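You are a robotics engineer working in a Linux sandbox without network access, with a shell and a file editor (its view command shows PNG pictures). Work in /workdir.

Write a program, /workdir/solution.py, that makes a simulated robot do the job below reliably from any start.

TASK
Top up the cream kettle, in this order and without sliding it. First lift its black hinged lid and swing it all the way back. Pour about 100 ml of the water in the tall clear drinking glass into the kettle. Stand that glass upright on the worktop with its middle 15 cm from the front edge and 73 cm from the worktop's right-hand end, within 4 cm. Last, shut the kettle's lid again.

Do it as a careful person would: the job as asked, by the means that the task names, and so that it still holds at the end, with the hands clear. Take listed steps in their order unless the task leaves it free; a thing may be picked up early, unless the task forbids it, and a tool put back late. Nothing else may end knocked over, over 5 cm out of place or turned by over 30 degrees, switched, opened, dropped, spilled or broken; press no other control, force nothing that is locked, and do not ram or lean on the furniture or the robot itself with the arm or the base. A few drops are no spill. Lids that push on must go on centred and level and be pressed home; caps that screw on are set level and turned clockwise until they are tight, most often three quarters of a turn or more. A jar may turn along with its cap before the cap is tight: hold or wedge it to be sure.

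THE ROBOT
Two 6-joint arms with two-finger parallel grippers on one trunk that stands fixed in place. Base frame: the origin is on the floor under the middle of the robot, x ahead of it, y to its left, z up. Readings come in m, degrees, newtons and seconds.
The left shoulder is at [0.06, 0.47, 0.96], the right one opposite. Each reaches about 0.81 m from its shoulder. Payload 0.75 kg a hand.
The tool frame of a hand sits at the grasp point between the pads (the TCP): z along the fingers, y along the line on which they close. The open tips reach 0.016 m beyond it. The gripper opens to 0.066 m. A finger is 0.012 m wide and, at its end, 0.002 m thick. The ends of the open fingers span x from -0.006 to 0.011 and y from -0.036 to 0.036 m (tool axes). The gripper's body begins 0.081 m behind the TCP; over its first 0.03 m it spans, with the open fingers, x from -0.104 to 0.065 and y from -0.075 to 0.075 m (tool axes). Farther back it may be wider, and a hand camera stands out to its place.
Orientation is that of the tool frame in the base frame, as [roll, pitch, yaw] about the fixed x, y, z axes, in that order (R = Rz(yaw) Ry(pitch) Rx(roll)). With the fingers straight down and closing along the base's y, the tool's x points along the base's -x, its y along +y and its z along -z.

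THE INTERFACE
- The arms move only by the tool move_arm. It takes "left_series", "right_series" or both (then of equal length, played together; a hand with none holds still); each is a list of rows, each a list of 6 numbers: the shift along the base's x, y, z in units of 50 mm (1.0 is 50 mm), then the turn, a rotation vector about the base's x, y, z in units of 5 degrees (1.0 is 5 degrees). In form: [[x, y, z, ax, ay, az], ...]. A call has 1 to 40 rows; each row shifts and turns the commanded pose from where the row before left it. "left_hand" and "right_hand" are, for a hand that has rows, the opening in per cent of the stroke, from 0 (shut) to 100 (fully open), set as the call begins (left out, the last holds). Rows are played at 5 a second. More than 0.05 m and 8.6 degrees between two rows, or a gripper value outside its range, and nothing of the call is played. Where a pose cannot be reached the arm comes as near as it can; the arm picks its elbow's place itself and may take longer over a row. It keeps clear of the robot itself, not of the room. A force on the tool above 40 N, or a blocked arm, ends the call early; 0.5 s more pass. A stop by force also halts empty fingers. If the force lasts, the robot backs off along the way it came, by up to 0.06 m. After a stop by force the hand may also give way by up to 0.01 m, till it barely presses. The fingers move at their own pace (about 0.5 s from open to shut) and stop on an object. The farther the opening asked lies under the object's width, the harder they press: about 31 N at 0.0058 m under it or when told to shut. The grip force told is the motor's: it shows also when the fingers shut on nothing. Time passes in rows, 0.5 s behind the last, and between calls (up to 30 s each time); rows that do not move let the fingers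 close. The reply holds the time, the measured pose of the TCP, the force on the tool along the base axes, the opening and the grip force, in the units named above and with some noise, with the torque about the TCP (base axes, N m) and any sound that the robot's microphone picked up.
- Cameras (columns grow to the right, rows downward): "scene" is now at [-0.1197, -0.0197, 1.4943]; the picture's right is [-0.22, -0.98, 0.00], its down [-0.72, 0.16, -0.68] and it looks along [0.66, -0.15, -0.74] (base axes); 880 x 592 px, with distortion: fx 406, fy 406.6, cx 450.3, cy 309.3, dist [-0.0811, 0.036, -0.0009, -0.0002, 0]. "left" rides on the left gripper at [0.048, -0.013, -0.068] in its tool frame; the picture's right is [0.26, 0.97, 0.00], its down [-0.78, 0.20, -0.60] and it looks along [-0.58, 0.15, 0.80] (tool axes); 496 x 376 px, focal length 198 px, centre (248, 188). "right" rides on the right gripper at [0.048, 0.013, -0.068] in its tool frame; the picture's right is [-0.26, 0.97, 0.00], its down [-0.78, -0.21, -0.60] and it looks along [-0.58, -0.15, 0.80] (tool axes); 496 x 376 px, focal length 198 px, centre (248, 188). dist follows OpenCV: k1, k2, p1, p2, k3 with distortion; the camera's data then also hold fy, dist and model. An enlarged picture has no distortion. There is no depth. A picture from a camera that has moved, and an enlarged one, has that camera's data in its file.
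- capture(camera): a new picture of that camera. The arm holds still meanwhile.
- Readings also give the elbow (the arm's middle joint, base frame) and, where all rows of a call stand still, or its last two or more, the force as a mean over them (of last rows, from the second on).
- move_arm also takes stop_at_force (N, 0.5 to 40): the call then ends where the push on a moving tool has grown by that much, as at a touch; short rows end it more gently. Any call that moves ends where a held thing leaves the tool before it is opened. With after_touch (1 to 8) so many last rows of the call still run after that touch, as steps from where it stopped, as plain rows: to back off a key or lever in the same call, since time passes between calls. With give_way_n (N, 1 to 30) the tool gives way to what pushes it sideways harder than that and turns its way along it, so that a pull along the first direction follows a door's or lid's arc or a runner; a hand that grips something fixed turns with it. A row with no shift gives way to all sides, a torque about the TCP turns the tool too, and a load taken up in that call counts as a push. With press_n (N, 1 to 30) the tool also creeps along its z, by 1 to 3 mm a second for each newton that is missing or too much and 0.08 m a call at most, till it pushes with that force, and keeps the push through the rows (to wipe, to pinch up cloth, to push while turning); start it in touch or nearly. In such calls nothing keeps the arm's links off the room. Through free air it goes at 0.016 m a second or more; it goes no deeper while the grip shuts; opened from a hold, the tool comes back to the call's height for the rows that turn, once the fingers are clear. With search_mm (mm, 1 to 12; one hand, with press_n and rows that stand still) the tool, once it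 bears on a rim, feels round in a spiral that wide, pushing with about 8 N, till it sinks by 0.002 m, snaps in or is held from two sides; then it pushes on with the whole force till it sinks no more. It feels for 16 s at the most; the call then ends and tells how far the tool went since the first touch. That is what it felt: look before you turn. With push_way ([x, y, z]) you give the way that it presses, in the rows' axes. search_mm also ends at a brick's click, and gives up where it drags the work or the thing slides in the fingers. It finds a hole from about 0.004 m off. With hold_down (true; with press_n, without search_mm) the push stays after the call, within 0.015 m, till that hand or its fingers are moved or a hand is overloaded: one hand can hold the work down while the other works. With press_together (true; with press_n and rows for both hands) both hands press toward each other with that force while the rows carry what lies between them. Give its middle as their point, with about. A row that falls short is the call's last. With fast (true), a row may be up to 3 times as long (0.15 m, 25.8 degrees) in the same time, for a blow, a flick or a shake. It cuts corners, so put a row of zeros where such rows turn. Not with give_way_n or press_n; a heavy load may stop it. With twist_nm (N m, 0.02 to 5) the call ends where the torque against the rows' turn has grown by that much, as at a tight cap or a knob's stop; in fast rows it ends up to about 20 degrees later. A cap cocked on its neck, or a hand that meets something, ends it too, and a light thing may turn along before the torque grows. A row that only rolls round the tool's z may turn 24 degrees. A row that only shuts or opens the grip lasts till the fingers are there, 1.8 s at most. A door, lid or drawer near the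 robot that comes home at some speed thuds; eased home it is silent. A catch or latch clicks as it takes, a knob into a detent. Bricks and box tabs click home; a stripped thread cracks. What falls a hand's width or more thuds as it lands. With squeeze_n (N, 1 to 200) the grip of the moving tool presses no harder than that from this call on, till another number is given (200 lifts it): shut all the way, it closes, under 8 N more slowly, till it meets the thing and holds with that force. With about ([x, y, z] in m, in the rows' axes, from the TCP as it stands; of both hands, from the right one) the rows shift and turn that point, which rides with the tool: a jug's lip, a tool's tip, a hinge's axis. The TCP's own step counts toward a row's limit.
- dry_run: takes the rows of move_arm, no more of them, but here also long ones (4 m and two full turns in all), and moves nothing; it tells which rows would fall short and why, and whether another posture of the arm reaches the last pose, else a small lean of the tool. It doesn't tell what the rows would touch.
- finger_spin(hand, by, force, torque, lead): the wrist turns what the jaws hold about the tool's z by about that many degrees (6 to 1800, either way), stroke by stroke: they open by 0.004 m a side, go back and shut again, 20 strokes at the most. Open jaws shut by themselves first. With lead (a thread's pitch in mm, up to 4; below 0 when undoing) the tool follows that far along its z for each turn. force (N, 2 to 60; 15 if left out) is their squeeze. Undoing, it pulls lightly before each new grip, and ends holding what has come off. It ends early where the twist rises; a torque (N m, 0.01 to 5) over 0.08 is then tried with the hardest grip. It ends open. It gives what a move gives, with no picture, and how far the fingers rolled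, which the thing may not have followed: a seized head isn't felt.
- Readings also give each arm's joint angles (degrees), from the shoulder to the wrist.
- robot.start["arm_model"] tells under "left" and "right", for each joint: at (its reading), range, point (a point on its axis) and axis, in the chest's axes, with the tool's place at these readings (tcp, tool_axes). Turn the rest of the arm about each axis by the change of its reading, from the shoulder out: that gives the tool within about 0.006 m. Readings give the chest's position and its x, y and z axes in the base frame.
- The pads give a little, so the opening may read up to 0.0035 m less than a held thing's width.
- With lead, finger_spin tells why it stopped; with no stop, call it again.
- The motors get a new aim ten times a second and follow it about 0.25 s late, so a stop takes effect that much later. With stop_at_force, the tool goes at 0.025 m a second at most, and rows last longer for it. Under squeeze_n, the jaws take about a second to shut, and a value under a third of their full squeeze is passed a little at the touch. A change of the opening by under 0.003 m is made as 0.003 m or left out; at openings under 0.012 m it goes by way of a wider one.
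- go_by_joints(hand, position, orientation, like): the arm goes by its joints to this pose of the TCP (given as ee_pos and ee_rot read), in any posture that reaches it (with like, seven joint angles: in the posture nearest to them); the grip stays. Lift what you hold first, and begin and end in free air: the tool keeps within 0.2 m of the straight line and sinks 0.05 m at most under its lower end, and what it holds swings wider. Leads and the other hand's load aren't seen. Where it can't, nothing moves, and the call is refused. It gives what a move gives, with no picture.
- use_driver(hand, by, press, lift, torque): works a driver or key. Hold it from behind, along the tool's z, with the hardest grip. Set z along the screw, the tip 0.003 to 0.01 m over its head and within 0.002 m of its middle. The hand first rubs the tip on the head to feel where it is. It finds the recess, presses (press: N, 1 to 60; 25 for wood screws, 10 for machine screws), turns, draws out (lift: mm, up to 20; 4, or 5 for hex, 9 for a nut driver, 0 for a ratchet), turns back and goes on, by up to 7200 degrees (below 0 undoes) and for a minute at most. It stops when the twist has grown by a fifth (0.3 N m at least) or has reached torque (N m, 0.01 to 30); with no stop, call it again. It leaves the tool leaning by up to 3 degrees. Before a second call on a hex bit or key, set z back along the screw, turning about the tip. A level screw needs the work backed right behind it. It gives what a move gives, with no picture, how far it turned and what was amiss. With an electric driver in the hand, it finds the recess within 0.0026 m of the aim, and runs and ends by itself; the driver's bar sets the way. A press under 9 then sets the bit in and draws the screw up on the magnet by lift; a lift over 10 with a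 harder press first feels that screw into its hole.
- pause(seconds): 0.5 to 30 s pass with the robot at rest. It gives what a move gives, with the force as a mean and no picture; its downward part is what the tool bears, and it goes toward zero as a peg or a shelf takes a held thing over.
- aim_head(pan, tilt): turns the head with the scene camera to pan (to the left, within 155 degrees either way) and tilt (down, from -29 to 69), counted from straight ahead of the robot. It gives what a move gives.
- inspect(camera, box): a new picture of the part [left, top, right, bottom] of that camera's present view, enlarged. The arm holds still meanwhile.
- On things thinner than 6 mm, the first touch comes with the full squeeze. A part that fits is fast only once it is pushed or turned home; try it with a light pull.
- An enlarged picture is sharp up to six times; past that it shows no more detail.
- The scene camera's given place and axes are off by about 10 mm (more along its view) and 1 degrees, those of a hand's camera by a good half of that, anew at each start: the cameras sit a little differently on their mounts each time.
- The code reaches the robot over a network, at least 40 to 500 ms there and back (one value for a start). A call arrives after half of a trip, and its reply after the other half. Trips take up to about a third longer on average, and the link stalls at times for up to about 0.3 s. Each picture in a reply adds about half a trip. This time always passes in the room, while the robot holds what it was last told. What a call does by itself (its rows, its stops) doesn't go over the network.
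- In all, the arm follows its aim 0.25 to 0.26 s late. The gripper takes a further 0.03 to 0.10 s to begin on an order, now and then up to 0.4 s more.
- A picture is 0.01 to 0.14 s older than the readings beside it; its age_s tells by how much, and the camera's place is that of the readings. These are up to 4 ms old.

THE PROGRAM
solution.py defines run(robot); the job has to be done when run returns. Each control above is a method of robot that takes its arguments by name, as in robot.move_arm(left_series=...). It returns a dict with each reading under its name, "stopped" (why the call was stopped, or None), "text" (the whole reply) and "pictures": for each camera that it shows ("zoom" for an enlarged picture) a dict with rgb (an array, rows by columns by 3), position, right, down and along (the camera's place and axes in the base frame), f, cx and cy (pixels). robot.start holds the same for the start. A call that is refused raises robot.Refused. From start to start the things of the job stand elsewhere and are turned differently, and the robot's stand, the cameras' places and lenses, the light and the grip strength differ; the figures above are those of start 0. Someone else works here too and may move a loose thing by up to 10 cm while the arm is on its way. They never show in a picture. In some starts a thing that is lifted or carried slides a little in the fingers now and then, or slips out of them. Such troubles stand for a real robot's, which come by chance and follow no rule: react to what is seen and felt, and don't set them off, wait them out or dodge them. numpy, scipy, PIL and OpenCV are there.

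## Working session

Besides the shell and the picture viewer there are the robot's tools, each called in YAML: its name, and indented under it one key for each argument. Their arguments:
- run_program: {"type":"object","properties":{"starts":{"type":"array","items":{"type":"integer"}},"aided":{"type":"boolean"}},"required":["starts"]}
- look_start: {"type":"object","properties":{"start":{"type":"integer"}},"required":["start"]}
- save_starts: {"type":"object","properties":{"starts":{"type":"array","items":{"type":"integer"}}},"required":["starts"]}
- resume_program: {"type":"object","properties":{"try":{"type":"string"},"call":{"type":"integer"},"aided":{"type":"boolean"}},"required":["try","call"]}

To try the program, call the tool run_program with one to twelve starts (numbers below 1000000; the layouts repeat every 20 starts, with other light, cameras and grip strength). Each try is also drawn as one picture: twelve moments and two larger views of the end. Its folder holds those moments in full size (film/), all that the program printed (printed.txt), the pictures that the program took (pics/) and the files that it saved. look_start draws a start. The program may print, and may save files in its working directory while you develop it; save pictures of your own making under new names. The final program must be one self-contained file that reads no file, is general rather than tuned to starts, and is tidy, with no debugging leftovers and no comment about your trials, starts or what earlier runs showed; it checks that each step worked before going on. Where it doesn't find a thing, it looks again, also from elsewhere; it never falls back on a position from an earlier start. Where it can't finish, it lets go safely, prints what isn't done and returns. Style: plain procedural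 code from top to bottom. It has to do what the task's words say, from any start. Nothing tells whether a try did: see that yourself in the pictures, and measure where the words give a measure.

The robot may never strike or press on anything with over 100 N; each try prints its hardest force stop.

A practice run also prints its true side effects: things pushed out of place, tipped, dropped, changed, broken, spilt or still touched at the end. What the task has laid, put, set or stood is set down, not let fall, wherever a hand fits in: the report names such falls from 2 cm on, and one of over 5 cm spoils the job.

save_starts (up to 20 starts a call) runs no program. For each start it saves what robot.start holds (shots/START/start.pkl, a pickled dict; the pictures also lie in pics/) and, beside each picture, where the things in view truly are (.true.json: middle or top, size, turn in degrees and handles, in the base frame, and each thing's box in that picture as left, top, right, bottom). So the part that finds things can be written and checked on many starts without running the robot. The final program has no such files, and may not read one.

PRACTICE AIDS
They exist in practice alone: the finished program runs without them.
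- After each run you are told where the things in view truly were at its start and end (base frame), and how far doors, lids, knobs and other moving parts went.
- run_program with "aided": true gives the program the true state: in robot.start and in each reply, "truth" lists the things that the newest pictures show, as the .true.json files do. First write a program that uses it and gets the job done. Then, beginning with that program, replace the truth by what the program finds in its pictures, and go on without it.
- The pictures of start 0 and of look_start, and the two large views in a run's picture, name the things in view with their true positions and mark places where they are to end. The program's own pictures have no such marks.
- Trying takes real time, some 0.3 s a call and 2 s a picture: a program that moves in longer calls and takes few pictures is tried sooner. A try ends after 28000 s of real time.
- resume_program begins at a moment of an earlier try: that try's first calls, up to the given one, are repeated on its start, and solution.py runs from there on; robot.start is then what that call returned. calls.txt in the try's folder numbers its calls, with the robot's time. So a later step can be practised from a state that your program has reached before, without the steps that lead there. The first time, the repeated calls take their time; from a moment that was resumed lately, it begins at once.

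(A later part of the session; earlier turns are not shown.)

```bash
cd /workdir && cat src/c_vision.py src/d_find.py
```

```text
# ---------------------------------------------------------------- fitting outlines to pictures
# A shape is a function of the eye's place in the shape's own frame and of one free measure.
# It returns strokes: points, directions along the outline, directions toward the brighter side,
# which points show, and whether the stroke is a thin dark line instead of an edge.
# A placing is [x, y, z, yaw, lean about x, lean about y, free measure].

def project(cam, P):
    d = np.asarray(P, float) - cam["position"]
    depth = np.maximum(d @ cam["along"], 1e-3)
    x, y = d @ cam["right"] / depth, d @ cam["down"] / depth
    if cam.get("dist") is not None:
        k1, k2, p1, p2, k3 = cam["dist"]
        r2 = np.minimum(x * x + y * y, 2.5)
        s = 1 + k1 * r2 + k2 * r2 ** 2 + k3 * r2 ** 3
        x, y = x * s + 2 * p1 * x * y + p2 * (r2 + 2 * x * x), y * s + p1 * (r2 + 2 * y * y) + 2 * p2 * x * y
    return np.stack([cam["cx"] + cam["f"] * x, cam["cy"] + cam.get("fy", cam["f"]) * y], -1)


def camera_axes(cam):
    return np.stack([cam["right"], cam["down"], cam["along"]], 1)


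def with_pose(cam, position, axes):
    return {**cam, "position": position, "right": axes[:, 0], "down": axes[:, 1], "along": axes[:, 2]}


def pixels_per_metre(cam, P):
    return cam["f"] / max(np.median((P - cam["position"]) @ cam["along"]), 0.02)


def shades(cam, blur, channels=(0, 1, 2)):
    """Log brightness, smoothed, with the masked parts blanked."""
    kept, key = cam.setdefault("shades", {}), (round(blur, 1), *channels)
    if key not in kept:
        image = np.log(cam["rgb"][..., channels].astype(np.float32).mean(2) + 20)
        kept[key] = cv2.GaussianBlur(image, (0, 0), key[0])
        if "mask" in cam:
            kept[key][cam["mask"]] = np.nan
    return kept[key]


def sample(image, uv):
    rows = np.clip(uv, -9, 9999).reshape(-1, uv.shape[-2], 2).astype(np.float32)
    return np.concatenate([cv2.remap(image, rows[k:k + 30000], None, cv2.INTER_LINEAR, borderValue=np.nan)
                           for k in range(0, len(rows), 30000)]).reshape(uv.shape[:-1])


def axes_of(placing):
    return rotation([placing[4], placing[5], 0]) @ turn(Z, placing[3])


def outline(cam, shape, placing):
    """The shape's points in the room and in the picture, their normals there, and their kinds."""
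    R = axes_of(placing)
    strokes = shape((cam["position"] - placing[:3]) @ R, placing[6])
    P, T, N = (np.concatenate([np.broadcast_to(s[k], s[0].shape) for s in strokes]) @ R.T for k in range(3))
    shows, line = (np.concatenate([np.broadcast_to(s[k], len(s[0])) for s in strokes]) for k in (3, 4))
    P = P + placing[:3]
    uv = project(cam, P)
    normal = unit(project(cam, P + 1e-3 * unit(T)) - uv)[:, ::-1] * [-1, 1]
    normal *= np.sign(((project(cam, P + 1e-3 * unit(N)) - uv) * normal).sum(1))[:, None]
    return P, uv, normal, shows, line


def contrast(cam, uv, normal, line, width, scale):
    """How strongly the picture shows the wanted edge or dark line at the pixels uv[..., point, 2]."""
    found = np.zeros(uv.shape[:-1], np.float32)
    if not line.all():
        image, at, step = shades(cam, max(0.7, width / 2)), uv[..., ~line, :], normal[~line] * max(1.0, width)
        found[..., ~line] = sample(image, at + step) - sample(image, at - step)
    if line.any():
        image, at = shades(cam, max(0.6, 0.0005 * scale), [2]), uv[..., line, :]
        step = normal[line] * max(1.8, 0.0025 * scale)
        found[..., line] = np.minimum(sample(image, at + step), sample(image, at - step)) - sample(image, at)
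    return found


def search(cam, shape, placing, shifts, width, cap=0.35):
    """Scores for the shape moved by each of the shifts: each point that should show counts for or
    against it. width is the slack in metres, cap the contrast that counts in full."""
    P, _, normal, shows, line = outline(cam, shape, placing)
    scale = pixels_per_metre(cam, P)
    if not shows.any():
        return np.zeros(len(shifts))
    P, normal, line = P[shows], normal[shows], line[shows]
    scores = []
    for part in np.array_split(shifts, len(shifts) // 8000 + 1):
        found = contrast(cam, project(cam, P + part[:, None]), normal, line, width * scale, scale) / cap
        scores.append((np.clip(np.nan_to_num(found), np.where(line, 0, -1), 1) - 0.4).sum(1))
    return np.concatenate(scores)


def fit(cam, shape, first, expected, spread, reaches):
    """Draws the shape onto the picture's edges, starting from the placing first and held to the
    expected one within the spread. Returns the placing and, for each point that should show,
    whether the picture bears it out (NaN where it is hidden or out of the picture)."""
    x, spread = np.array(first, float), np.asarray(spread, float)
    for reach in reaches:
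        P, uv, normal, shows, line = outline(cam, shape, x)
        scale = pixels_per_metre(cam, P)
        step = max(0.4, reach * scale / 20)
        offsets = np.arange(-20, 21) * step
        found = contrast(cam, uv + offsets[:, None, None] * normal, normal, line, 2 * step, scale)
        shows = shows & np.isfinite(found[20])
        found = np.nan_to_num(found)
        peak = np.clip((found * np.exp(-0.5 * (offsets[:, None] / (16 * step)) ** 2)).argmax(0), 1, 39)
        a, b, c = (found[peak + k, np.arange(len(uv))] for k in (-1, 0, 1))
        shift = offsets[peak] + step * np.clip(0.5 * (a - c) / np.minimum(a - 2 * b + c, -1e-6), -1, 1)
        target = uv + normal * shift[:, None]
        trust = np.clip(b / 0.25, 0, 1) * (b > 0.04) * shows
        slack = max(reach * scale / 4, 0.6)

        def misses(placing):
            return ((outline(cam, shape, placing)[1] - target) * normal).sum(1)

        for _ in range(3):
            miss = misses(x)
            slope = np.stack([(misses(x + 0.01 * d) - miss) * 100 for d in np.diag(spread)], 1)
            weight = trust / (2 * slack * (1 + (miss / slack) ** 2)) ** 2
            x -= spread * np.linalg.solve(slope.T @ (slope * weight[:, None]) + np.eye(len(x)),
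                                          slope.T @ (weight * miss) + (x - expected) / spread)
    return x, np.where(shows, (np.abs(misses(x)) < max(0.001 * scale, 1)) & (trust > 0.25), np.nan)


def share(borne_out):
    return np.nansum(borne_out) / max(np.isfinite(borne_out).sum(), 0.4 * len(borne_out))


def shifted(placing, shift):
    return placing + np.r_[shift, 0, 0, 0, 0]


# ---------------------------------------------------------------- shapes

def arc(radius, z, degrees):
    """Points of a level circle, the directions along it and the directions outward."""
    a = np.radians(degrees)
    out = np.stack([np.cos(a), np.sin(a), 0 * a], 1)
    return out * np.reshape(radius, (-1, 1)) + np.reshape(z, (-1, 1)) * Z, np.cross(Z, out), out


def straight(a, b, brighter, count, first=0.05, last=0.95, shows=True):
    a, b = np.array(a), np.array(b)
    return a + (b - a) * np.linspace(first, last, count)[:, None], b - a, np.array(brighter, float), shows, False


def glass_shape(eye, depth):
    """The rim, about the origin, and the water's surface this far below it."""
    around = np.arange(0, 360, 7.5)
    return [(*arc(RIM_R, 0, around), True, True), (*arc(BORE_R, -depth, around), True, False)]


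def rim_shape(eye, _):
    return glass_shape(eye, 0)[:1]


def water_shape(eye, depth):
    return glass_shape(eye, depth)[1:]


def finger_shape(eye, _):
    """The open fingers' edges, about the place that the hand camera should have on its mount."""
    strokes = []
    for s in ([1, 1, 1], [1, -1, 1]):
        top, low = np.array([0.0093, 0.0347, 0.016]) * s, np.array([-0.0006, 0.0333, 0.016]) * s
        strokes += [straight(top, np.multiply([0.0234, 0.061, -0.05], s), X, 16, 0.04, 0.4),
                    straight(low, np.multiply([-0.0231, 0.0393, -0.05], s), np.multiply([-1, -1, 0], s), 16, 0.04, 0.7),
                    straight(top - Y * s * 0.0012, low, np.multiply([0, -1, 1], s), 6, 0.2, 0.8)]
    return [(stroke[0] - [0.0475, 0, -0.0678], *stroke[1:]) for stroke in strokes]


def sight_is_free(P, eye, distance_to):
    way = P[:, None] + np.linspace(0.012, 0.2, 32)[:, None] * unit(eye - P)[:, None]
    return distance_to(way).min(1) > 0


def body_strokes(eye):
    """The cream body's two sides, and the black ring at its foot."""
    toward, away = bearing(eye), np.hypot(eye[0], eye[1])
    z = np.linspace(0.04, 0.165, 14)
    lean = (0.0819 - 0.112 * eye[2]) / away
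    strokes = []
    for s in (1, -1):
        P, _, out = arc(0.0819 - 0.112 * z, z, toward + s * np.degrees(np.arccos(np.clip(lean, -1, 1))) + 0 * z)
        strokes.append((P, Z - 0.112 * out, -out, lean < 0.9, False))
    front, low_enough = toward + np.linspace(-60, 60, 21), eye[2] - 0.01 < 1.6 * (away - 0.07)
    return strokes + [(*arc(0.0782, 0.014, front)[:2], Z, low_enough, False),
                      (*arc(0.0779, 0, front), low_enough, False)]


def rounded_edge(eye, radius, z, bulge):
    """The outline of a rounded circular edge, and how far each point's normal faces down."""
    P, T, _ = arc(radius, z, np.linspace(-128, 128, 49))
    N = unit(np.cross(T, eye - P))
    return (P + bulge * N, T, N), -N[:, 2]


def spout_and_handle_strokes(eye, lid):
    """The handle, and the dark inside of the spout where that is turned to the eye."""
    facing = eye[0] < 0.1 * abs(eye[1])
    strokes = [straight([-0.045, s * 0.0285, 0.1955], [-0.07, s * 0.008, 0.1955], [-1, s, 0], 10, shows=facing)
               for s in (1, -1)]
    strokes.append(straight([-0.0405, -0.028, 0.1975], [-0.0405, 0.028, 0.1975], X, 12, shows=facing and lid < 20))
    bend = np.radians([0, 30, 60, 90])
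    x = np.r_[0.072, 0.088, 0.1003 + 0.022 * np.sin(bend), np.linspace(0.123, 0.1263, 6), 0.097 + 0.03 * np.cos(bend)]
    z = np.r_[0.1772, 0.1782, 0.1573 + 0.022 * np.cos(bend), np.linspace(0.145, 0.0834, 6), 0.0711 - 0.03 * np.sin(bend)]
    core = np.stack([x, 0 * x, z], 1)
    T = np.gradient(core, axis=0)
    for s in (1, -1):
        out = s * unit(np.cross(T, eye - core))
        P = core + 0.0111 * out
        shows = sight_is_free(P, eye, lambda Q: to_corner(np.hypot(Q[..., 0], Q[..., 1]) - 0.083 + 0.1 * Q[..., 2],
                                                          Q[..., 2] - 0.204))
        strokes.append((P, T, out, shows, False))
    return strokes


def lid_strokes(eye, lid):
    """The lid's own outline when it stands at this angle."""
    swing = turn(Y, lid)
    seen_from = (eye - HINGE) @ swing + HINGE
    P, T, out = arc(0.0575, 0.199, np.r_[np.linspace(-128, -50, 14), np.linspace(50, 128, 14)])
    P, T, out = (np.vstack(pair) for pair in zip(
        (P, T, out), np.broadcast_arrays(*straight([-0.037, -0.043, 0.2], [-0.037, 0.043, 0.2], -X, 14)[:3])))
    N = unit(np.cross(T, seen_from - P))
    N *= np.sign((N * out).sum(1))[:, None]
    return [((P + 0.002 * N - HINGE) @ swing.T + HINGE, T @ swing.T, N @ swing.T, True, False)]


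def about_top(strokes):
    return [(stroke[0] - Z * RIM_Z, *stroke[1:]) for stroke in strokes]


def kettle_shape(eye, lid):
    """The kettle about the middle of its mouth, with the lid at this angle."""
    eye = eye + Z * RIM_Z
    strokes = body_strokes(eye) + spout_and_handle_strokes(eye, lid)
    if lid < 20:
        (rim, rim_down), (cover, cover_down) = rounded_edge(eye, 0.058, 0.1935, 0.002), rounded_edge(eye, 0.0565, 0.1975, 0.003)
        return about_top(strokes + [(*rim, rim_down > 0.3, False), (*cover, cover_down < 0.05, False)])
    strokes.append((*arc(MOUTH_R, 0.1945, np.linspace(-128, 128, 49)), True, False))
    strokes = [(P, T, N, shows & sight_is_free(P, eye, lambda Q: to_lid(Q, LID_OPEN) - 0.003), line)
               for P, T, N, shows, line in strokes]
    return about_top(strokes + lid_strokes(eye, lid))


def jug_shape(eye, _):
    """What looks alike however the kettle is turned: its body, and the dark top's near edge."""
    eye = eye + Z * RIM_Z
    return about_top(body_strokes(eye) + [(*arc(0.058, 0.1935, bearing(eye) + np.linspace(-70, 70, 15)), True, False)])


def fittings_shape(eye, lid):
    """What tells how the kettle is turned."""
    eye = eye + Z * RIM_Z
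    return about_top(spout_and_handle_strokes(eye, lid) + (lid_strokes(eye, lid) if lid >= 20 else []))


# ---------------------------------------------------------------- finding things in pictures

def remounted(cam, error):
    """The head camera with the error of its mount, a shift and a turn in its own axes, made good."""
    A = camera_axes(cam)
    return with_pose(cam, cam["position"] + A @ error[:3], A @ rotation(error[3:]))


def top_view(cam, xs, ys, channels=(0, 1, 2)):
    """The picture as seen from straight above the worktop; rows go along x, columns along y."""
    return sample(shades(cam, 0.6, channels), project(cam, grid(xs, ys, [WORKTOP_Z]).reshape(len(xs), len(ys), 3)))


def worktop_corner(cam):
    """The front edge, a dark band between the orange cupboards and the top, and the right end."""
    xs, ys = np.arange(0.1, 0.55, 0.002), np.arange(-0.3, 0.2, 0.005)
    light = np.ma.median(np.ma.masked_invalid(top_view(cam, xs, ys)), 1)
    orange = np.ma.median(np.ma.masked_invalid(top_view(cam, xs, ys, [0]) - top_view(cam, xs, ys, [2])), 1)
    band = (light[20:] - light[16:-4] + light[:-20] - light[4:-16] + 3 * (orange[:-20] - orange[20:])).filled(0)
    k = band.argmax() + 10
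    k += (light[k + 2:k + 22] - light[k:k + 20]).argmax() + 1
    edge = xs[k] - 0.015
    xs, ys = edge + np.arange(0.03, 0.25, 0.004), np.arange(-0.85, -0.3, 0.002)
    light = np.ma.median(np.ma.masked_invalid(top_view(cam, xs, ys)), 0)
    orange = np.ma.median(np.ma.masked_invalid(top_view(cam, xs, ys, [0]) - top_view(cam, xs, ys, [2])), 0)
    step = (light[6:] - light[:-6] + 2 * (orange[6:] - orange[:-6])).filled(0)
    return (edge, ys[step.argmax() + 3]) if band.max() > 0.4 and step.max() > 0.15 else None


def head_mount_error(cams):
    """The error of the head camera's mount under which its pictures of the worktop agree."""
    xs, ys = np.arange(0.3, 0.7, 0.002), np.arange(-0.55, 0.6, 0.002)
    views = [top_view(cam, xs, ys) for cam in cams]
    grain = [np.uint8(np.clip(128 + 500 * np.nan_to_num(v - cv2.GaussianBlur(v, (0, 0), 4)), 0, 255)) for v in views]
    matches = []
    for i in range(len(cams)):
        both = cv2.erode(np.uint8(np.isfinite(views[i] + views[i - 1])), np.ones((41, 41)), borderValue=0)
        here = cv2.goodFeaturesToTrack(grain[i], 400, 0.002, 10, mask=both)
        if here is not None:
            there, tracked, _ = cv2.calcOpticalFlowPyrLK(grain[i], grain[i - 1], here, None)
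            matches.append([(cam, (np.c_[[xs[0], ys[0]] + 0.002 * px[:, 0, ::-1], np.full(len(px), WORKTOP_Z)]
                                   - cam["position"])[tracked[:, 0] > 0] @ camera_axes(cam))
                            for cam, px in ((cams[i], here), (cams[i - 1], there))])

    def misses(error, slack):
        out = [error / spread]
        for (first, a), (second, b) in matches:
            first, second = remounted(first, error), remounted(second, error)
            ray = a @ camera_axes(first).T
            seen = (first["position"] + ray * (WORKTOP_Z - first["position"][2]) / ray[:, 2:]
                    - second["position"]) @ camera_axes(second)
            out.append((seen[:, :2] / seen[:, 2:] - b[:, :2] / b[:, 2:]).ravel() * second["f"] / slack)
        return np.concatenate(out)

    error, spread = np.zeros(6), np.array([0.01, 0.01, 0.015, 1, 1, 1])
    for slack in (3, 1, 0.4, 0.25):
        error = least_squares(misses, error, loss="cauchy", x_scale=spread, args=(slack,)).x
    return error


def likely_places(cam, room, shape, height, step, count):
    """The best few places on the worktop for a round shape at this height, best first."""
    shifts = grid(np.arange(0.02, 0.4, step), np.arange(-0.06, 0.06, step), [0])
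    middles = [np.array([room["edge"], y, WORKTOP_Z + height]) for y in room["end"] + np.arange(0.06, 1.0, 0.12)]
    scores = np.concatenate([search(cam, shape, np.r_[m, 0, 0, 0, 0], shifts, step) for m in middles])
    places = np.concatenate([m + shifts for m in middles])
    found = []
    for _ in range(count):
        found.append(places[scores.argmax()])
        scores[np.linalg.norm(places - found[-1], axis=1) < 0.04] = -np.inf
    return found


def kettle_in_zoom(cam, top, lid):
    """The kettle's placing near this place of its mouth, and the share of its outline that shows."""
    spread = [0.02, 0.02, 0.004, 10, 0.4, 0.4, 0.01]
    x = np.r_[top, 0, 0, 0, lid]
    x = fit(cam, jug_shape, x, x, spread, (0.012, 0.006, 0.003))[0]
    turns = [np.r_[x[:3], yaw, x[4:]] for yaw in np.arange(-180, 180, 4)]
    x = max(turns, key=lambda t: search(cam, fittings_shape, t, np.zeros((1, 3)), 0.004)[0])
    x, borne_out = fit(cam, kettle_shape, x, np.r_[top, x[3], 0, 0, lid], spread, (0.008, 0.005, 0.003, 0.002))
    return x, share(borne_out)


def around(cam, place, span, step):
    """Shifts within the span: fine across the line of sight to this place, coarse along it."""
    ahead = unit(place - cam["position"])
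    across = unit(np.cross(ahead, Z))
    sideways = np.arange(-span, span + 1e-6, step)
    return grid(sideways, sideways, np.linspace(-span, span, 11)) @ [across, np.cross(ahead, across), ahead]


def glass_in_zoom(cam, rim, span, lean):
    """The placing of the glass whose rim lies within the span of this place; its free measure is the
    depth of the water below the rim. Also the shares of the rim and of the water's edge that show."""
    expected = np.r_[rim, 0, 0, 0, 0]
    shifts = around(cam, rim, span, 0.001)
    x = shifted(expected, shifts[search(cam, rim_shape, expected, shifts, 0.001).argmax()])
    spread = [span, span, span, 1, lean, lean, 0.05]
    x = fit(cam, rim_shape, x, expected, spread, (0.003, 0.0015))[0]
    across = unit(np.cross(rim - cam["position"], Z))
    shifts = grid(np.linspace(-0.002, 0.002, 9) * lean, np.arange(0.02, GLASS_H - FLOOR_H, 0.001)) @ [across, -Z]
    x[6] = expected[6] = -shifts[search(cam, water_shape, x, shifts, 0.001, 0.2).argmax(), 2]
    x, borne_out = fit(cam, glass_shape, x, expected, spread, (0.006, 0.003, 0.002, 0.001))
    return x, *(share(half) for half in np.split(borne_out, 2))


def glass_from_hand(cam, expected, span):
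    """The same from a hand camera, for a glass whose water level is known."""
    shifts = around(cam, expected[:3], span, 0.0015)
    spread = [span, span, span, 1, 3, 3, 0.002]
    fits = []
    for shape in (rim_shape, water_shape):
        x = shifted(expected, shifts[search(cam, shape, expected, shifts, 0.0015, 0.25).argmax()])
        x, borne_out = fit(cam, glass_shape, x, expected, spread, (0.006, 0.004, 0.002, 0.001))
        fits.append((x, *(share(half) for half in np.split(borne_out, 2))))
    return max(fits, key=lambda f: f[1] + f[2])


def nominal_mount(hand):
    """Where the hand camera should sit in the tool frame, and its axes there."""
    side = INWARD[hand]
    right = unit([-0.2588 * side, 0.9659, 0])
    along = unit([-0.5760, -0.1543 * side, 0.8027])
    along = unit(along - right * (along @ right))
    return np.array([0.0475, 0.0131 * side, -0.0678]), np.stack([right, np.cross(along, right), along], 1)


def hand_mount(hand, pictures):
    """The hand camera's true place and axes in the tool frame, from the open fingers in its
    pictures, and the share of their edges that bears this out."""
    place, axes = nominal_mount(hand)
    cam = with_pose({**pictures[0], "rgb": np.mean([p["rgb"] for p in pictures], 0), "shades": {}}, place, axes)
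    expected = np.r_[place * [1, 0, 1], 0, 0, 0, 0]
    shifts = grid(*[np.arange(-0.024, 0.0241, 0.002)] * 3)
    x = shifted(expected, shifts[search(cam, finger_shape, expected, shifts, 0.002, 0.6).argmax()])
    x, borne_out = fit(cam, finger_shape, x, expected, [0.005] * 3 + [0.4] * 4, (0.004, 0.002, 0.001))
    return expected[:3] + axes_of(x).T @ (place - x[:3]), axes_of(x).T @ axes, share(borne_out)


def from_hand(hand, picture, mount):
    """A hand camera's picture with its true mount, and with the open fingers masked."""
    place, axes = nominal_mount(hand)
    R = camera_axes(picture) @ axes.T
    tcp = picture["position"] - R @ place
    cam = with_pose(picture, tcp + R @ mount[0], R @ mount[1])
    finger = np.array([[.0115, .0347, .018], [-.002, .032, .018], [-.025, .037, -.05], [-.02, .09, -.05],
                       [.03, .07, -.045], [.021, .048, -.02]])
    mask = np.zeros(picture["rgb"].shape[:2], np.uint8)
    for s in (1, -1):
        cv2.fillPoly(mask, [np.int32(project(cam, tcp + finger * [1, s, 1] @ R.T))], 1)
    return {**cam, "mask": mask > 0, "shades": {}}


def kettle_from_hand(cam, expected):
    """The kettle's placing as a hand camera sees it, and the share of its outline that shows."""
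    shifts = grid(*[np.arange(-0.03, 0.0301, 0.003)] * 3)
    x = shifted(expected, shifts[search(cam, kettle_shape, expected, shifts, 0.003).argmax()])
    x, borne_out = fit(cam, kettle_shape, x, expected, [0.02] * 3 + [3.5] * 3 + [0.01], (0.012, 0.008, 0.005, 0.003, 0.002))
    return x, share(borne_out)
```

```bash
cd /workdir && cat src/e_move.py src/f_job.py src/z_dbg.py dev/lib.py dev/t_relay.py dev/sheet.py
```

```text
# ---------------------------------------------------------------- moving and looking

def call(bot, name, **arguments):
    """Calls the robot, and keeps its readings and what it heard."""
    reply = getattr(bot["robot"], name)(**arguments)
    bot["now"] = {**bot["now"], **reply}
    bot["heard"] += [line for line in reply["text"].splitlines() if "heard" in line]
    return reply


def pose(bot, hand):
    return (np.array(bot["now"][hand + "_ee_pos"]),
            Rotation.from_euler("xyz", bot["now"][hand + "_ee_rot"], degrees=True).as_matrix())


def joints(bot, hand):
    return np.delete(bot["now"][hand + "_joint angles"], 2)


def posture_of(bot, hand):
    return int(joints(bot, hand)[4] < 0)


def width(bot, hand):
    return bot["now"][hand + "_gripper_width"]


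def follow(bot, hand, p, R, speed=0.03, rate=6.0):
    """Takes the tool from where it is through the poses, easing in and out.
    speed and rate are the metres and degrees that a row may have."""
    here, axes = pose(bot, hand)
    p, R = np.vstack([here, p]), np.concatenate([axes[None], np.reshape(R, (-1, 3, 3))])
    shifts, turns = np.diff(p, axis=0), turn_between(R[:-1], R[1:])
    effort = np.maximum(np.linalg.norm(shifts, axis=1) / speed, np.linalg.norm(turns, axis=1) / rate) + 1e-6
    count = int(effort.sum() + min(effort.sum(), 2)) + 1
    pace = np.minimum(np.minimum(np.arange(count) + 1, count - np.arange(count)), 3)
    at = np.interp(np.cumsum(np.r_[0, pace]) / pace.sum() * effort.sum(), np.cumsum(np.r_[0, effort]), np.arange(len(p)))
    k = np.minimum(at.astype(int), len(shifts) - 1)
    part = (at - k)[:, None]
    P, Q = p[k] + part * shifts[k], rotation(part * turns[k]) @ R[k]
    rows = np.hstack([np.diff(P, axis=0) / 0.05, turn_between(Q[:-1], Q[1:]) / 5])
    for first in range(0, len(rows), 40):
        stopped = call(bot, "move_arm", **{hand + "_series": rows[first:first + 40].tolist()})["stopped"]
        if stopped:
            raise Trouble(f"the {hand} arm was stopped: {stopped}")
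    if np.linalg.norm(pose(bot, hand)[0] - p[-1]) > 0.035:
        raise Trouble(f"the {hand} arm did not get where it was sent")


def settle(bot, hand, p, R, within=0.0012, tries=4, speed=0.015):
    """Goes to the pose and makes up for the joints' friction and sag."""
    for _ in range(tries):
        here, axes = pose(bot, hand)
        if np.linalg.norm(p - here) < within and np.linalg.norm(turn_between(axes, R)) < 800 * within:
            break
        follow(bot, hand, p, R, speed, 4.0)


def set_grip(bot, hand, opening, squeeze=200):
    call(bot, "move_arm", **{hand + "_series": [[0.0] * 6] * 4, hand + "_hand": opening}, squeeze_n=squeeze)


def other_arm(bot, hand):
    """The other arm as balls to keep clear of."""
    other = OTHER[hand]
    return list(zip(*arm_balls(other, *pose(bot, other), hand_balls(width(bot, other)))))


def travel(bot, room, hand, end, hold=None, posture=None):
    """Moves through free air to the pose; an empty hand first changes its wrist posture if need be."""
    if hold is None:
        wanted = arm_joints(hand, *end)[0][posture_of(bot, hand) if posture is None else posture]
        if np.abs(wanted - joints(bot, hand))[3:].max() > 60 or wanted[4] * joints(bot, hand)[4] < 0:
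            fold(bot, room, hand)
            p, R = arm_pose(hand, folded(wanted))
            call(bot, "go_by_joints", hand=hand, position=p.tolist(), like=np.insert(folded(wanted), 2, 0).tolist(),
                 orientation=Rotation.from_matrix(R).as_euler("xyz", degrees=True).tolist())
    fly(bot, room, hand, end, hold)


def fly(bot, room, hand, end, hold=None):
    balls = hand_balls(width(bot, hand)) if hold is None else loaded_balls(hold)
    route = plan_route(room, hand, posture_of(bot, hand), pose(bot, hand), end, balls, other_arm(bot, hand))
    if route is None:
        raise Trouble(f"the {hand} arm has no clear way")
    follow(bot, hand, route[0][1:], route[1][1:], 0.035 if hold is None else 0.022)


def fold(bot, room, hand):
    """Takes an empty hand up and back, clear of the work and of the head camera's view."""
    q = joints(bot, hand)
    if np.abs(folded(q) - q).max() > 25:
        fly(bot, room, hand, arm_pose(hand, folded(q)))


def head_picture(bot):
    bot["view"] = remounted(call(bot, "capture", camera="scene")["pictures"]["scene"], bot["head"])
    return bot["view"]


def aim_head(bot, pan, tilt):
    call(bot, "aim_head", pan=float(pan), tilt=float(tilt))
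    return head_picture(bot)


def head_zoom(bot, place, reach):
    """An enlarged picture of all within the reach of this place."""
    for _ in range(2):
        view = bot["view"]
        middle, half = project(view, place), reach * pixels_per_metre(view, place[None])
        size = np.array(view["rgb"].shape[1::-1])
        if (middle > half).all() and (middle < size - half).all():
            break
        way = unit(place - view["position"])
        aim_head(bot, bearing(way), np.clip(-np.degrees(np.arcsin(way[2])), -25, 65))
    box = np.r_[np.maximum(middle - half, 0), np.minimum(middle + half, size)]
    return remounted(call(bot, "inspect", camera="scene", box=[int(v) for v in box])["pictures"]["zoom"], bot["head"])


def hand_picture(bot, hand):
    """A picture from the open hand. The first few also tell how its camera is mounted."""
    picture = call(bot, "capture", camera=hand)["pictures"][hand]
    if bot["mount"][hand][2] < 0.85:
        bot["fingers"][hand].append(picture)
        tried = [hand_mount(hand, pictures) for pictures in (bot["fingers"][hand], [picture])]
        bot["mount"][hand] = max(tried + [bot["mount"][hand]], key=lambda mount: mount[2])
        dbg('mount', hand, bot["mount"][hand][0] - nominal_mount(hand)[0], [t[2] for t in tried])
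    return from_hand(hand, picture, bot["mount"][hand])


def offset_of(bot, hand, seen, expected):
    """How far the tool's read place lies from its true one, and the turn from its true axes to its
    read ones, given where its camera sees a thing whose true placing is the expected one."""
    turned = axes_of(seen) @ axes_of(expected).T
    here = pose(bot, hand)[0]
    return here - expected[:3] - turned.T @ (here - seen[:3]), turned


# ---------------------------------------------------------------- the steps of the job

HEAD_POSES = ((-10, 38), (-25, 45), (10, 45), (-15, 28))


def survey(bot):
    """Calibrates the head camera and finds the worktop's corner."""
    cams = [aim_head(bot, *aim) for aim in ((15, 56), (-25, 56), HEAD_POSES[0])]
    bot["head"] = head_mount_error(cams)
    bot["view"] = remounted(cams[2], bot["head"])
    corner = worktop_corner(remounted(cams[1], bot["head"]))
    for aim in HEAD_POSES:
        corner = corner or worktop_corner(aim_head(bot, aim[0] - 10, aim[1] + 15))
    if not corner:
        raise Trouble("the worktop's corner was not found")
    dbg('corner', corner, 'head', bot['head'])
    return {"edge": corner[0], "end": corner[1], "kettle": None, "yaw": 0.0, "lid": 0.0, "glass": None}


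def views(bot):
    """A new picture, and then more from other head poses for as long as they are asked for."""
    yield head_picture(bot)
    for aim in HEAD_POSES[::-1]:
        yield aim_head(bot, *aim)


def find_kettle(bot, room):
    for view in views(bot):
        for top in likely_places(view, room, jug_shape, RIM_Z, 0.005, 2):
            zoom = head_zoom(bot, top - Z * 0.08, 0.16)
            x, shown = kettle_in_zoom(zoom, top, room["lid"])
            dbg('kettle', x, shown, pic=(zoom, kettle_shape, x))
            if shown > 0.5:
                room.update(kettle=np.r_[x[:2], WORKTOP_Z], yaw=x[3])
                return
    raise Trouble("the kettle was not found")


def find_glass(bot, room):
    for view in views(bot):
        for rim in likely_places(view, room, rim_shape, GLASS_H, 0.002, 3):
            zoom = head_zoom(bot, rim - Z * 0.06, 0.1)
            x, rim_shown, water_shown = glass_in_zoom(zoom, rim, 0.006, 0.5)
            dbg('glass', x, rim_shown, water_shown, volume_at(x[6]), pic=(zoom, glass_shape, x))
            if rim_shown > 0.5 and water_shown > 0.4:
                room.update(glass=np.r_[x[:2], WORKTOP_Z], depth=x[6])
                return
    raise Trouble("the glass was not found")


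def swing_lid(bot, room, goal):
    """Takes the lid by its knob and swings it to the goal angle."""
    plans = [plan for plan in (plan_lid(room, hand) for hand in HANDS) if plan]
    if not plans:
        raise Trouble("neither hand can reach the lid's knob")
    _, hand, axes, posture = max(plans, key=lambda plan: plan[0])
    lid = room["lid"]
    knob, R = (part[0] for part in knob_path(room, axes, [lid]))
    rise = R[:, 0] if lid else Z
    expected = np.r_[room["kettle"] + Z * RIM_Z, room["yaw"], 0, 0, lid]
    travel(bot, room, hand, (knob - R[:, 2] * 0.06 + rise * 0.035, R), posture=posture)
    for back, up in ((0.04, 0.025), (0, 0)):
        cam = hand_picture(bot, hand)
        seen, shown = kettle_from_hand(cam, expected)
        off, turned = offset_of(bot, hand, seen, expected)
        dbg('knob look', hand, shown, off, turn_between(np.eye(3), turned), pic=(cam, kettle_shape, seen))
        if shown < 0.45:
            raise Trouble("the kettle is not where it was")
        settle(bot, hand, knob + off - R[:, 2] * back + rise * up, turned @ R, 0.003 if back else 0.0012)
    set_grip(bot, hand, 0, 5)
    dbg('knob grip', width(bot, hand))
    if not 0.012 < width(bot, hand) < 0.03:
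        raise Trouble("the lid's knob was missed")
    here, held = pose(bot, hand)
    p, Q = knob_path(room, axes, np.linspace(lid, goal, 22)[1:])
    follow(bot, hand, p + here - knob, held @ R.T @ Q if False else Q @ R.T @ held, 0.012, 4.0)
    dbg('swung', width(bot, hand), bot['heard'])
    set_grip(bot, hand, 100)
    room["lid"] = LID_OPEN if goal > 45 else 0.0
    here, R = pose(bot, hand)
    follow(bot, hand, here - R[:, 2] * 0.06 + R[:, 0] * 0.025, R)
    dbg('released', bot['heard'])
    fold(bot, room, hand)


def reach_for_glass(bot, room, hand, foot, azimuth, height):
    """From the far looking pose, lines the open fingers up with the upright glass and grips it."""
    p, R = side_path(foot, azimuth, height)
    expected = np.r_[foot + Z * GLASS_H, 0, 0, 0, room["depth"]]
    guess, span = expected, 0.024
    for k in (1, 1, 2):
        cam = hand_picture(bot, hand)
        seen, rim_shown, water_shown = glass_from_hand(cam, guess, span)
        off, turned = offset_of(bot, hand, seen, expected)
        dbg('glass look', hand, rim_shown, water_shown, off, turn_between(np.eye(3), turned), seen[6], pic=(cam, glass_shape, seen))
        if max(rim_shown, water_shown) < 0.45:
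            raise Trouble("the glass is not where it was")
        settle(bot, hand, p[k] + off, turned @ R[k], tries=4 if k == 1 else 2, speed=0.012)
        guess, span = shifted(expected, off), 0.009
    dbg('at glass', pose(bot, hand)[0] - p[2] - off, bot['now'][hand + '_ft_force'])
    set_grip(bot, hand, 0)
    dbg('glass grip', width(bot, hand), bot['now'][hand + '_grasp_force'])
    if not 0.052 < width(bot, hand) < 0.0645:
        raise Trouble("the glass was missed")


def look_at_held_glass(bot, room, hand, hold):
    """Measures the upright glass in the hand: returns the hold as it is, and notes the water level."""
    p, R = pose(bot, hand)
    rim = p + R @ (hold[0] + hold[1] @ Z * GLASS_H)
    zoom = head_zoom(bot, rim - Z * 0.06, 0.105)
    x, rim_shown, water_shown = glass_in_zoom(zoom, rim, 0.025, 3)
    dbg('held', hand, x[:3] - rim, x[4:], rim_shown, water_shown, volume_at(x[6]), pic=(zoom, glass_shape, x))
    if rim_shown < 0.4 or water_shown < 0.3:
        return None
    room["depth"] = x[6]
    axes = axes_of(x) @ turn(Z, bearing(R[:, 2]))
    return R.T @ (x[:3] - axes[:, 2] * GLASS_H - p), R.T @ axes


def pick_up_glass(bot, room, hand, height, posture):
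    plan = plan_side_grip(room, hand, room["glass"], height, posture)
    if not plan:
        raise Trouble("the glass is out of reach")
    p, R = side_path(room["glass"], plan[0], height)
    travel(bot, room, hand, (p[0], R[0]), posture=plan[1])
    reach_for_glass(bot, room, hand, room["glass"], plan[0], height)
    here, R = pose(bot, hand)
    room["glass"] = None
    follow(bot, hand, here + Z * 0.04, R, 0.008)
    return look_at_held_glass(bot, room, hand, side_hold(height)) or side_hold(height)


def hand_over(bot, room, hold, height, posture):
    plan = plan_handover(room, hold, posture_of(bot, "right"), height, posture)
    if not plan:
        raise Trouble("there is no room to pass the glass from hand to hand")
    dbg('handover', plan)
    foot, azimuth, facing, posture = plan
    travel(bot, room, "right", carrying(hold, foot, turn(Z, azimuth)), hold)
    for _ in range(2):
        settle(bot, "right", *carrying(hold, foot, turn(Z, azimuth)), 0.003)
        hold = look_at_held_glass(bot, room, "right", hold) or hold
    p, R = pose(bot, "right")
    foot = p + R @ hold[0]
    p, R = side_path(foot, facing, height)
    travel(bot, {**room, "glass": foot}, "left", (p[0], R[0]), posture=posture)
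    reach_for_glass(bot, room, "left", foot, facing, height)
    set_grip(bot, "right", 100)
    here, R = pose(bot, "right")
    follow(bot, "right", here - turn(Z, bearing(R[:, 2]))[:, 0] * 0.075, R, 0.012)
    fold(bot, {**room, "glass": foot}, "right")
    return look_at_held_glass(bot, room, "left", side_hold(height)) or side_hold(height)


def pour(bot, room, hand, hold):
    full, lag = room["full"], 0.0
    plan = plan_pour(room, hand, hold, posture_of(bot, hand))
    if not plan:
        raise Trouble("the kettle cannot be reached with the glass")
    option = plan[2]
    dbg('pour plan', plan)
    travel(bot, room, hand, [part[0] for part in pour_path(room, hold, option, [0])], hold)
    hold = look_at_held_glass(bot, room, hand, hold) or hold
    for share_of_all in (0.55, 1, 1):
        left = volume_at(room["depth"])
        if full - left > POUR_ML - 10:
            break
        tilt, brim = tilt_that_leaves(full - share_of_all * POUR_ML) + lag, tilt_that_leaves(left) + lag - 8
        follow(bot, hand, *pour_path(room, hold, option, np.linspace(0, brim, 20)), 0.02, 5.0)
        follow(bot, hand, *pour_path(room, hold, option, np.linspace(brim, tilt, 8)[1:]), 0.004, 0.8)
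        call(bot, "pause", seconds=1.0); dbg('pouring', tilt, pic=(head_zoom(bot, room['kettle'] + Z * .25, .15), None, None))
        call(bot, "pause", seconds=2.0)
        dbg('tilt err', turn_between(pour_path(room, hold, option, [tilt])[1][0], pose(bot, hand)[1]), bot['heard'])
        follow(bot, hand, *pour_path(room, hold, option, np.linspace(tilt, 0, 24)[1:]), 0.02, 5.0)
        look_at_held_glass(bot, room, hand, hold)
        lag = tilt - tilt_that_leaves(volume_at(room["depth"]))
        dbg('poured', full - volume_at(room['depth']), 'lag', lag)
    return hold


def set_down(bot, room, hand, hold, foot):
    height = -(hold[1].T @ hold[0])[2]
    plan = plan_side_grip(room, hand, foot, height, posture_of(bot, hand))
    if not plan:
        raise Trouble("the glass's place is out of reach")
    axes = turn(Z, plan[0])
    travel(bot, room, hand, carrying(hold, foot + Z * 0.045, axes), hold)
    for above in (0.02, -0.003):
        hold = look_at_held_glass(bot, room, hand, hold) or hold
        settle(bot, hand, *carrying(hold, foot + Z * above, axes), 0.002, 2, 0.005)
    dbg('down', pose(bot, hand)[0] - carrying(hold, foot, axes)[0], bot['now'][hand + '_ft_force'])
    look_at_held_glass(bot, room, hand, hold)
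    set_grip(bot, hand, 100)
    here, R = pose(bot, hand)
    follow(bot, hand, here - axes[:, 0] * 0.07 + Z * 0.005, R, 0.01)
    room["glass"] = foot
    fold(bot, room, hand)


def run(robot):
    bot = {"robot": robot, "now": robot.start, "heard": [], "head": np.zeros(6),
           "mount": {hand: (*nominal_mount(hand), 0.0) for hand in HANDS},
           "fingers": {hand: [robot.start["pictures"][hand]] for hand in HANDS}}
    room = survey(bot)
    find_kettle(bot, room)
    find_glass(bot, room)
    swing_lid(bot, room, LID_OPEN + 2)
    find_kettle(bot, room)
    find_glass(bot, room)
    room["full"] = volume_at(room["depth"])
    plans = [plan for plan in (plan_pour({**room, "glass": None}, hand, side_hold(LOW_GRIP)) for hand in HANDS) if plan]
    _, pourer, _, posture = max(plans, key=lambda plan: plan[0])
    if pourer == "right":
        hold = pick_up_glass(bot, room, "right", LOW_GRIP, posture)
        hold = pour(bot, room, "right", hold)
        hold = hand_over(bot, room, hold, HIGH_GRIP, None)
    else:
        hold = pick_up_glass(bot, room, "right", HIGH_GRIP, None)
        hold = hand_over(bot, room, hold, LOW_GRIP, posture)
        hold = pour(bot, room, "left", hold)
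    set_down(bot, room, "left", hold, np.array([room["edge"] + GOAL_FROM_EDGE, room["end"] + GOAL_FROM_END, WORKTOP_Z]))
    find_glass(bot, room)
    dbg('poured in all', room['full'] - volume_at(room['depth']))
    find_kettle(bot, room)
    swing_lid(bot, room, 2)
    find_kettle(bot, room)


_n=[0]; _calls=[0]; _log=[]
_call=call
def call(bot,name,**a):
    _calls[0]+=1; r=_call(bot,name,**a)
    if r.get('stopped'): dbg('STOPPED',name,r['stopped'])
    return r
def dbg(*a,pic=None):
    np.set_printoptions(suppress=True,precision=4,linewidth=200)
    t=' '.join((str(round(float(v),3)) if isinstance(v,(float,np.floating)) else str(v)) for v in a).replace('np.float64','').replace('array','')
    if pic:
        _n[0]+=1; cam,shape,x=pic; im=np.clip(255*(cam['rgb']/255)**0.75,0,255).astype(np.uint8)
        if shape:
            P,uv,n,shows,line=outline(cam,shape,x)
            for u in uv[shows]:
                if np.all(np.abs(u)<5000): cv2.circle(im,tuple(int(v) for v in np.round(u*16)),int(im.shape[1]/32),(0,255,0),-1,cv2.LINE_AA,4)
        cv2.imwrite(f'd{_n[0]:02d}_{a[0].replace(" ","_")}.jpg',im[...,::-1]); t=f'd{_n[0]:02d} '+t
        import pickle; pickle.dump(({k:v for k,v in cam.items() if k not in('shades','rgb')},x,_calls[0]),open(f'd{_n[0]:02d}.pkl','wb'))
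    with open('log.txt','a') as f: f.write(f'[{_calls[0]}] {t}\n')
import sys,json,time,glob,os,pickle
from PIL import Image
for _f in sorted(glob.glob('/workdir/src/[a-e]_*.py')): exec(compile(open(_f).read(),_f,'exec'))
np.set_printoptions(suppress=True,precision=4,linewidth=200)
def load(path):
    path=path.replace('.png','').replace('.json','')
    p=json.load(open(path+'.json'))
    for k in ('position','right','down','along','dist'):
        if k in p: p[k]=np.array(p[k],float)
    p['rgb']=np.array(Image.open(path+'.png').convert('RGB'))
    return p
def show(cam,shape,x,ok=None,im=None,crop=None,size=1.3):
    if im is None: im=np.clip(255*(cam['rgb']/255)**0.7,0,255).astype(np.uint8)
    P,uv,n,shows,line=outline(cam,shape,x)
    for k,a in enumerate(uv):
        if not shows[k] or not np.all(np.abs(a)<5000): continue
        c=(255,255,0) if ok is None else (0,0,255) if np.isnan(ok[k]) else (0,255,0) if ok[k] else (255,0,0)
        cv2.circle(im,tuple(np.round(a*16).astype(int)),int(size*16),c,-1,cv2.LINE_AA,4)
    if crop:
        c=(uv.min(0)+uv.max(0))/2; h=(uv.max(0)-uv.min(0)).max()*crop/2
        im=cv2.warpAffine(im,np.array([[200/h,0,200-c[0]*200/h],[0,200/h,200-c[1]*200/h]]),(400,400))
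    return im
def tile(ims,cols,w,labels=None):
    ims=[cv2.resize(i,(w,int(i.shape[0]*w/i.shape[1])),interpolation=cv2.INTER_AREA) for i in ims]; h=max(i.shape[0] for i in ims)
    W=np.zeros((h*((len(ims)+cols-1)//cols),w*cols,3),np.uint8)
    for k,i in enumerate(ims):
        if labels: cv2.putText(i,str(labels[k]),(3,14),0,.45,(255,255,0),1,cv2.LINE_AA)
        W[(k//cols)*h:(k//cols)*h+i.shape[0],(k%cols)*w:(k%cols+1)*w]=i
    Image.fromarray(W).save('/workdir/pics/z.png')
def room_of(T):
    g=lambda n:[t for t in T if t['name']==n][0]
    top=g('deep worktop')['top']
    return dict(kettle=np.r_[g('kettle lid')['centre'][:2],.91]-.004*turn(Z,g('kettle')['yaw'])[:,0],yaw=g('kettle')['yaw'],glass=np.r_[g('tall glass')['centre'][:2],.91],edge=top[0]-.38,end=top[1]-.7,lid=0)
def true_room(s): return room_of(json.load(open(f'/workdir/shots/{s%20}/pics/000_scene.true.json'))['things'])
from lib import *
def scores(room,hand,spots,pitch,height,sign):
    offs=sign*np.arange(10,81,7.)
    az=bearing(spots-SHOULDER[hand])[:,None]+INWARD[hand]*offs
    R=tool_axes(az,pitch)[...,None,:,:]
    back,up=np.array([[.07,.045,0,0],[height+.04,height+.003,height,height+.04]])[...,None]
    p=spots[:,None,None]+Z*up-turn(Z,az)[...,None,:,0]*back; R=np.broadcast_to(R,p.shape+(3,))
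    e=ease(hand,p,R).min(0); g=np.full(e.shape,-99.); ok=e>3
    g[ok]=gaps(room,hand,p[ok],R[ok],hand_balls(.066)).min(1)
    s=np.minimum(np.minimum(e,20)*1.5,g); return s.max(1)
for s in range(20):
    room={**true_room(s),'lid':82,'glass':None}
    spots=grid(room['edge']+np.arange(.055,.3,.02),np.arange(-.3,.3,.02),[.91])
    K=in_kettle(room,spots[:,None]+Z*np.array([.02,.08,.14])[:,None]); spots=spots[to_body(K).min(1)>.06]
    out=[]
    for pitch,h in ((20,.09),(20,.11),(30,.11),(40,.12)):
        r=[scores(room,'right',spots,pitch,h,sg) for sg in(1,-1)]; l=np.maximum(*[scores(room,'left',spots,pitch,h,sg) for sg in(1,-1)])
        o=[]
        for rr in r:
            m=np.minimum(rr,l); i=m.argmax(); o.append(f'{m[i]:.0f}({spots[i,0]-room["edge"]:.2f},{spots[i,1]:.2f})n{(m>22).sum()}')
        out.append(' '.join(o))
    print(s,round(room['kettle'][0]-room['edge'],2),round(room['kettle'][1],2),int(room['yaw']),' | '.join(out))
import sys,glob
from PIL import Image, ImageDraw
# usage: sheet.py cols width files...
cols=int(sys.argv[1]); w=int(sys.argv[2]); fs=sys.argv[3:]
ims=[Image.open(f).convert('RGB') for f in fs]
ims=[im.resize((w,int(im.height*w/im.width)),Image.LANCZOS) for im in ims]
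h=max(im.height for im in ims)
W=Image.new('RGB',(cols*w,h*((len(ims)+cols-1)//cols)))
for i,im in enumerate(ims):
    ImageDraw.Draw(im).text((3,3),'/'.join(fs[i].split('/')[-3::2]),fill=(255,255,0))
    W.paste(im,((i%cols)*w,(i//cols)*h))
W.save('/workdir/pics/z.png')
```

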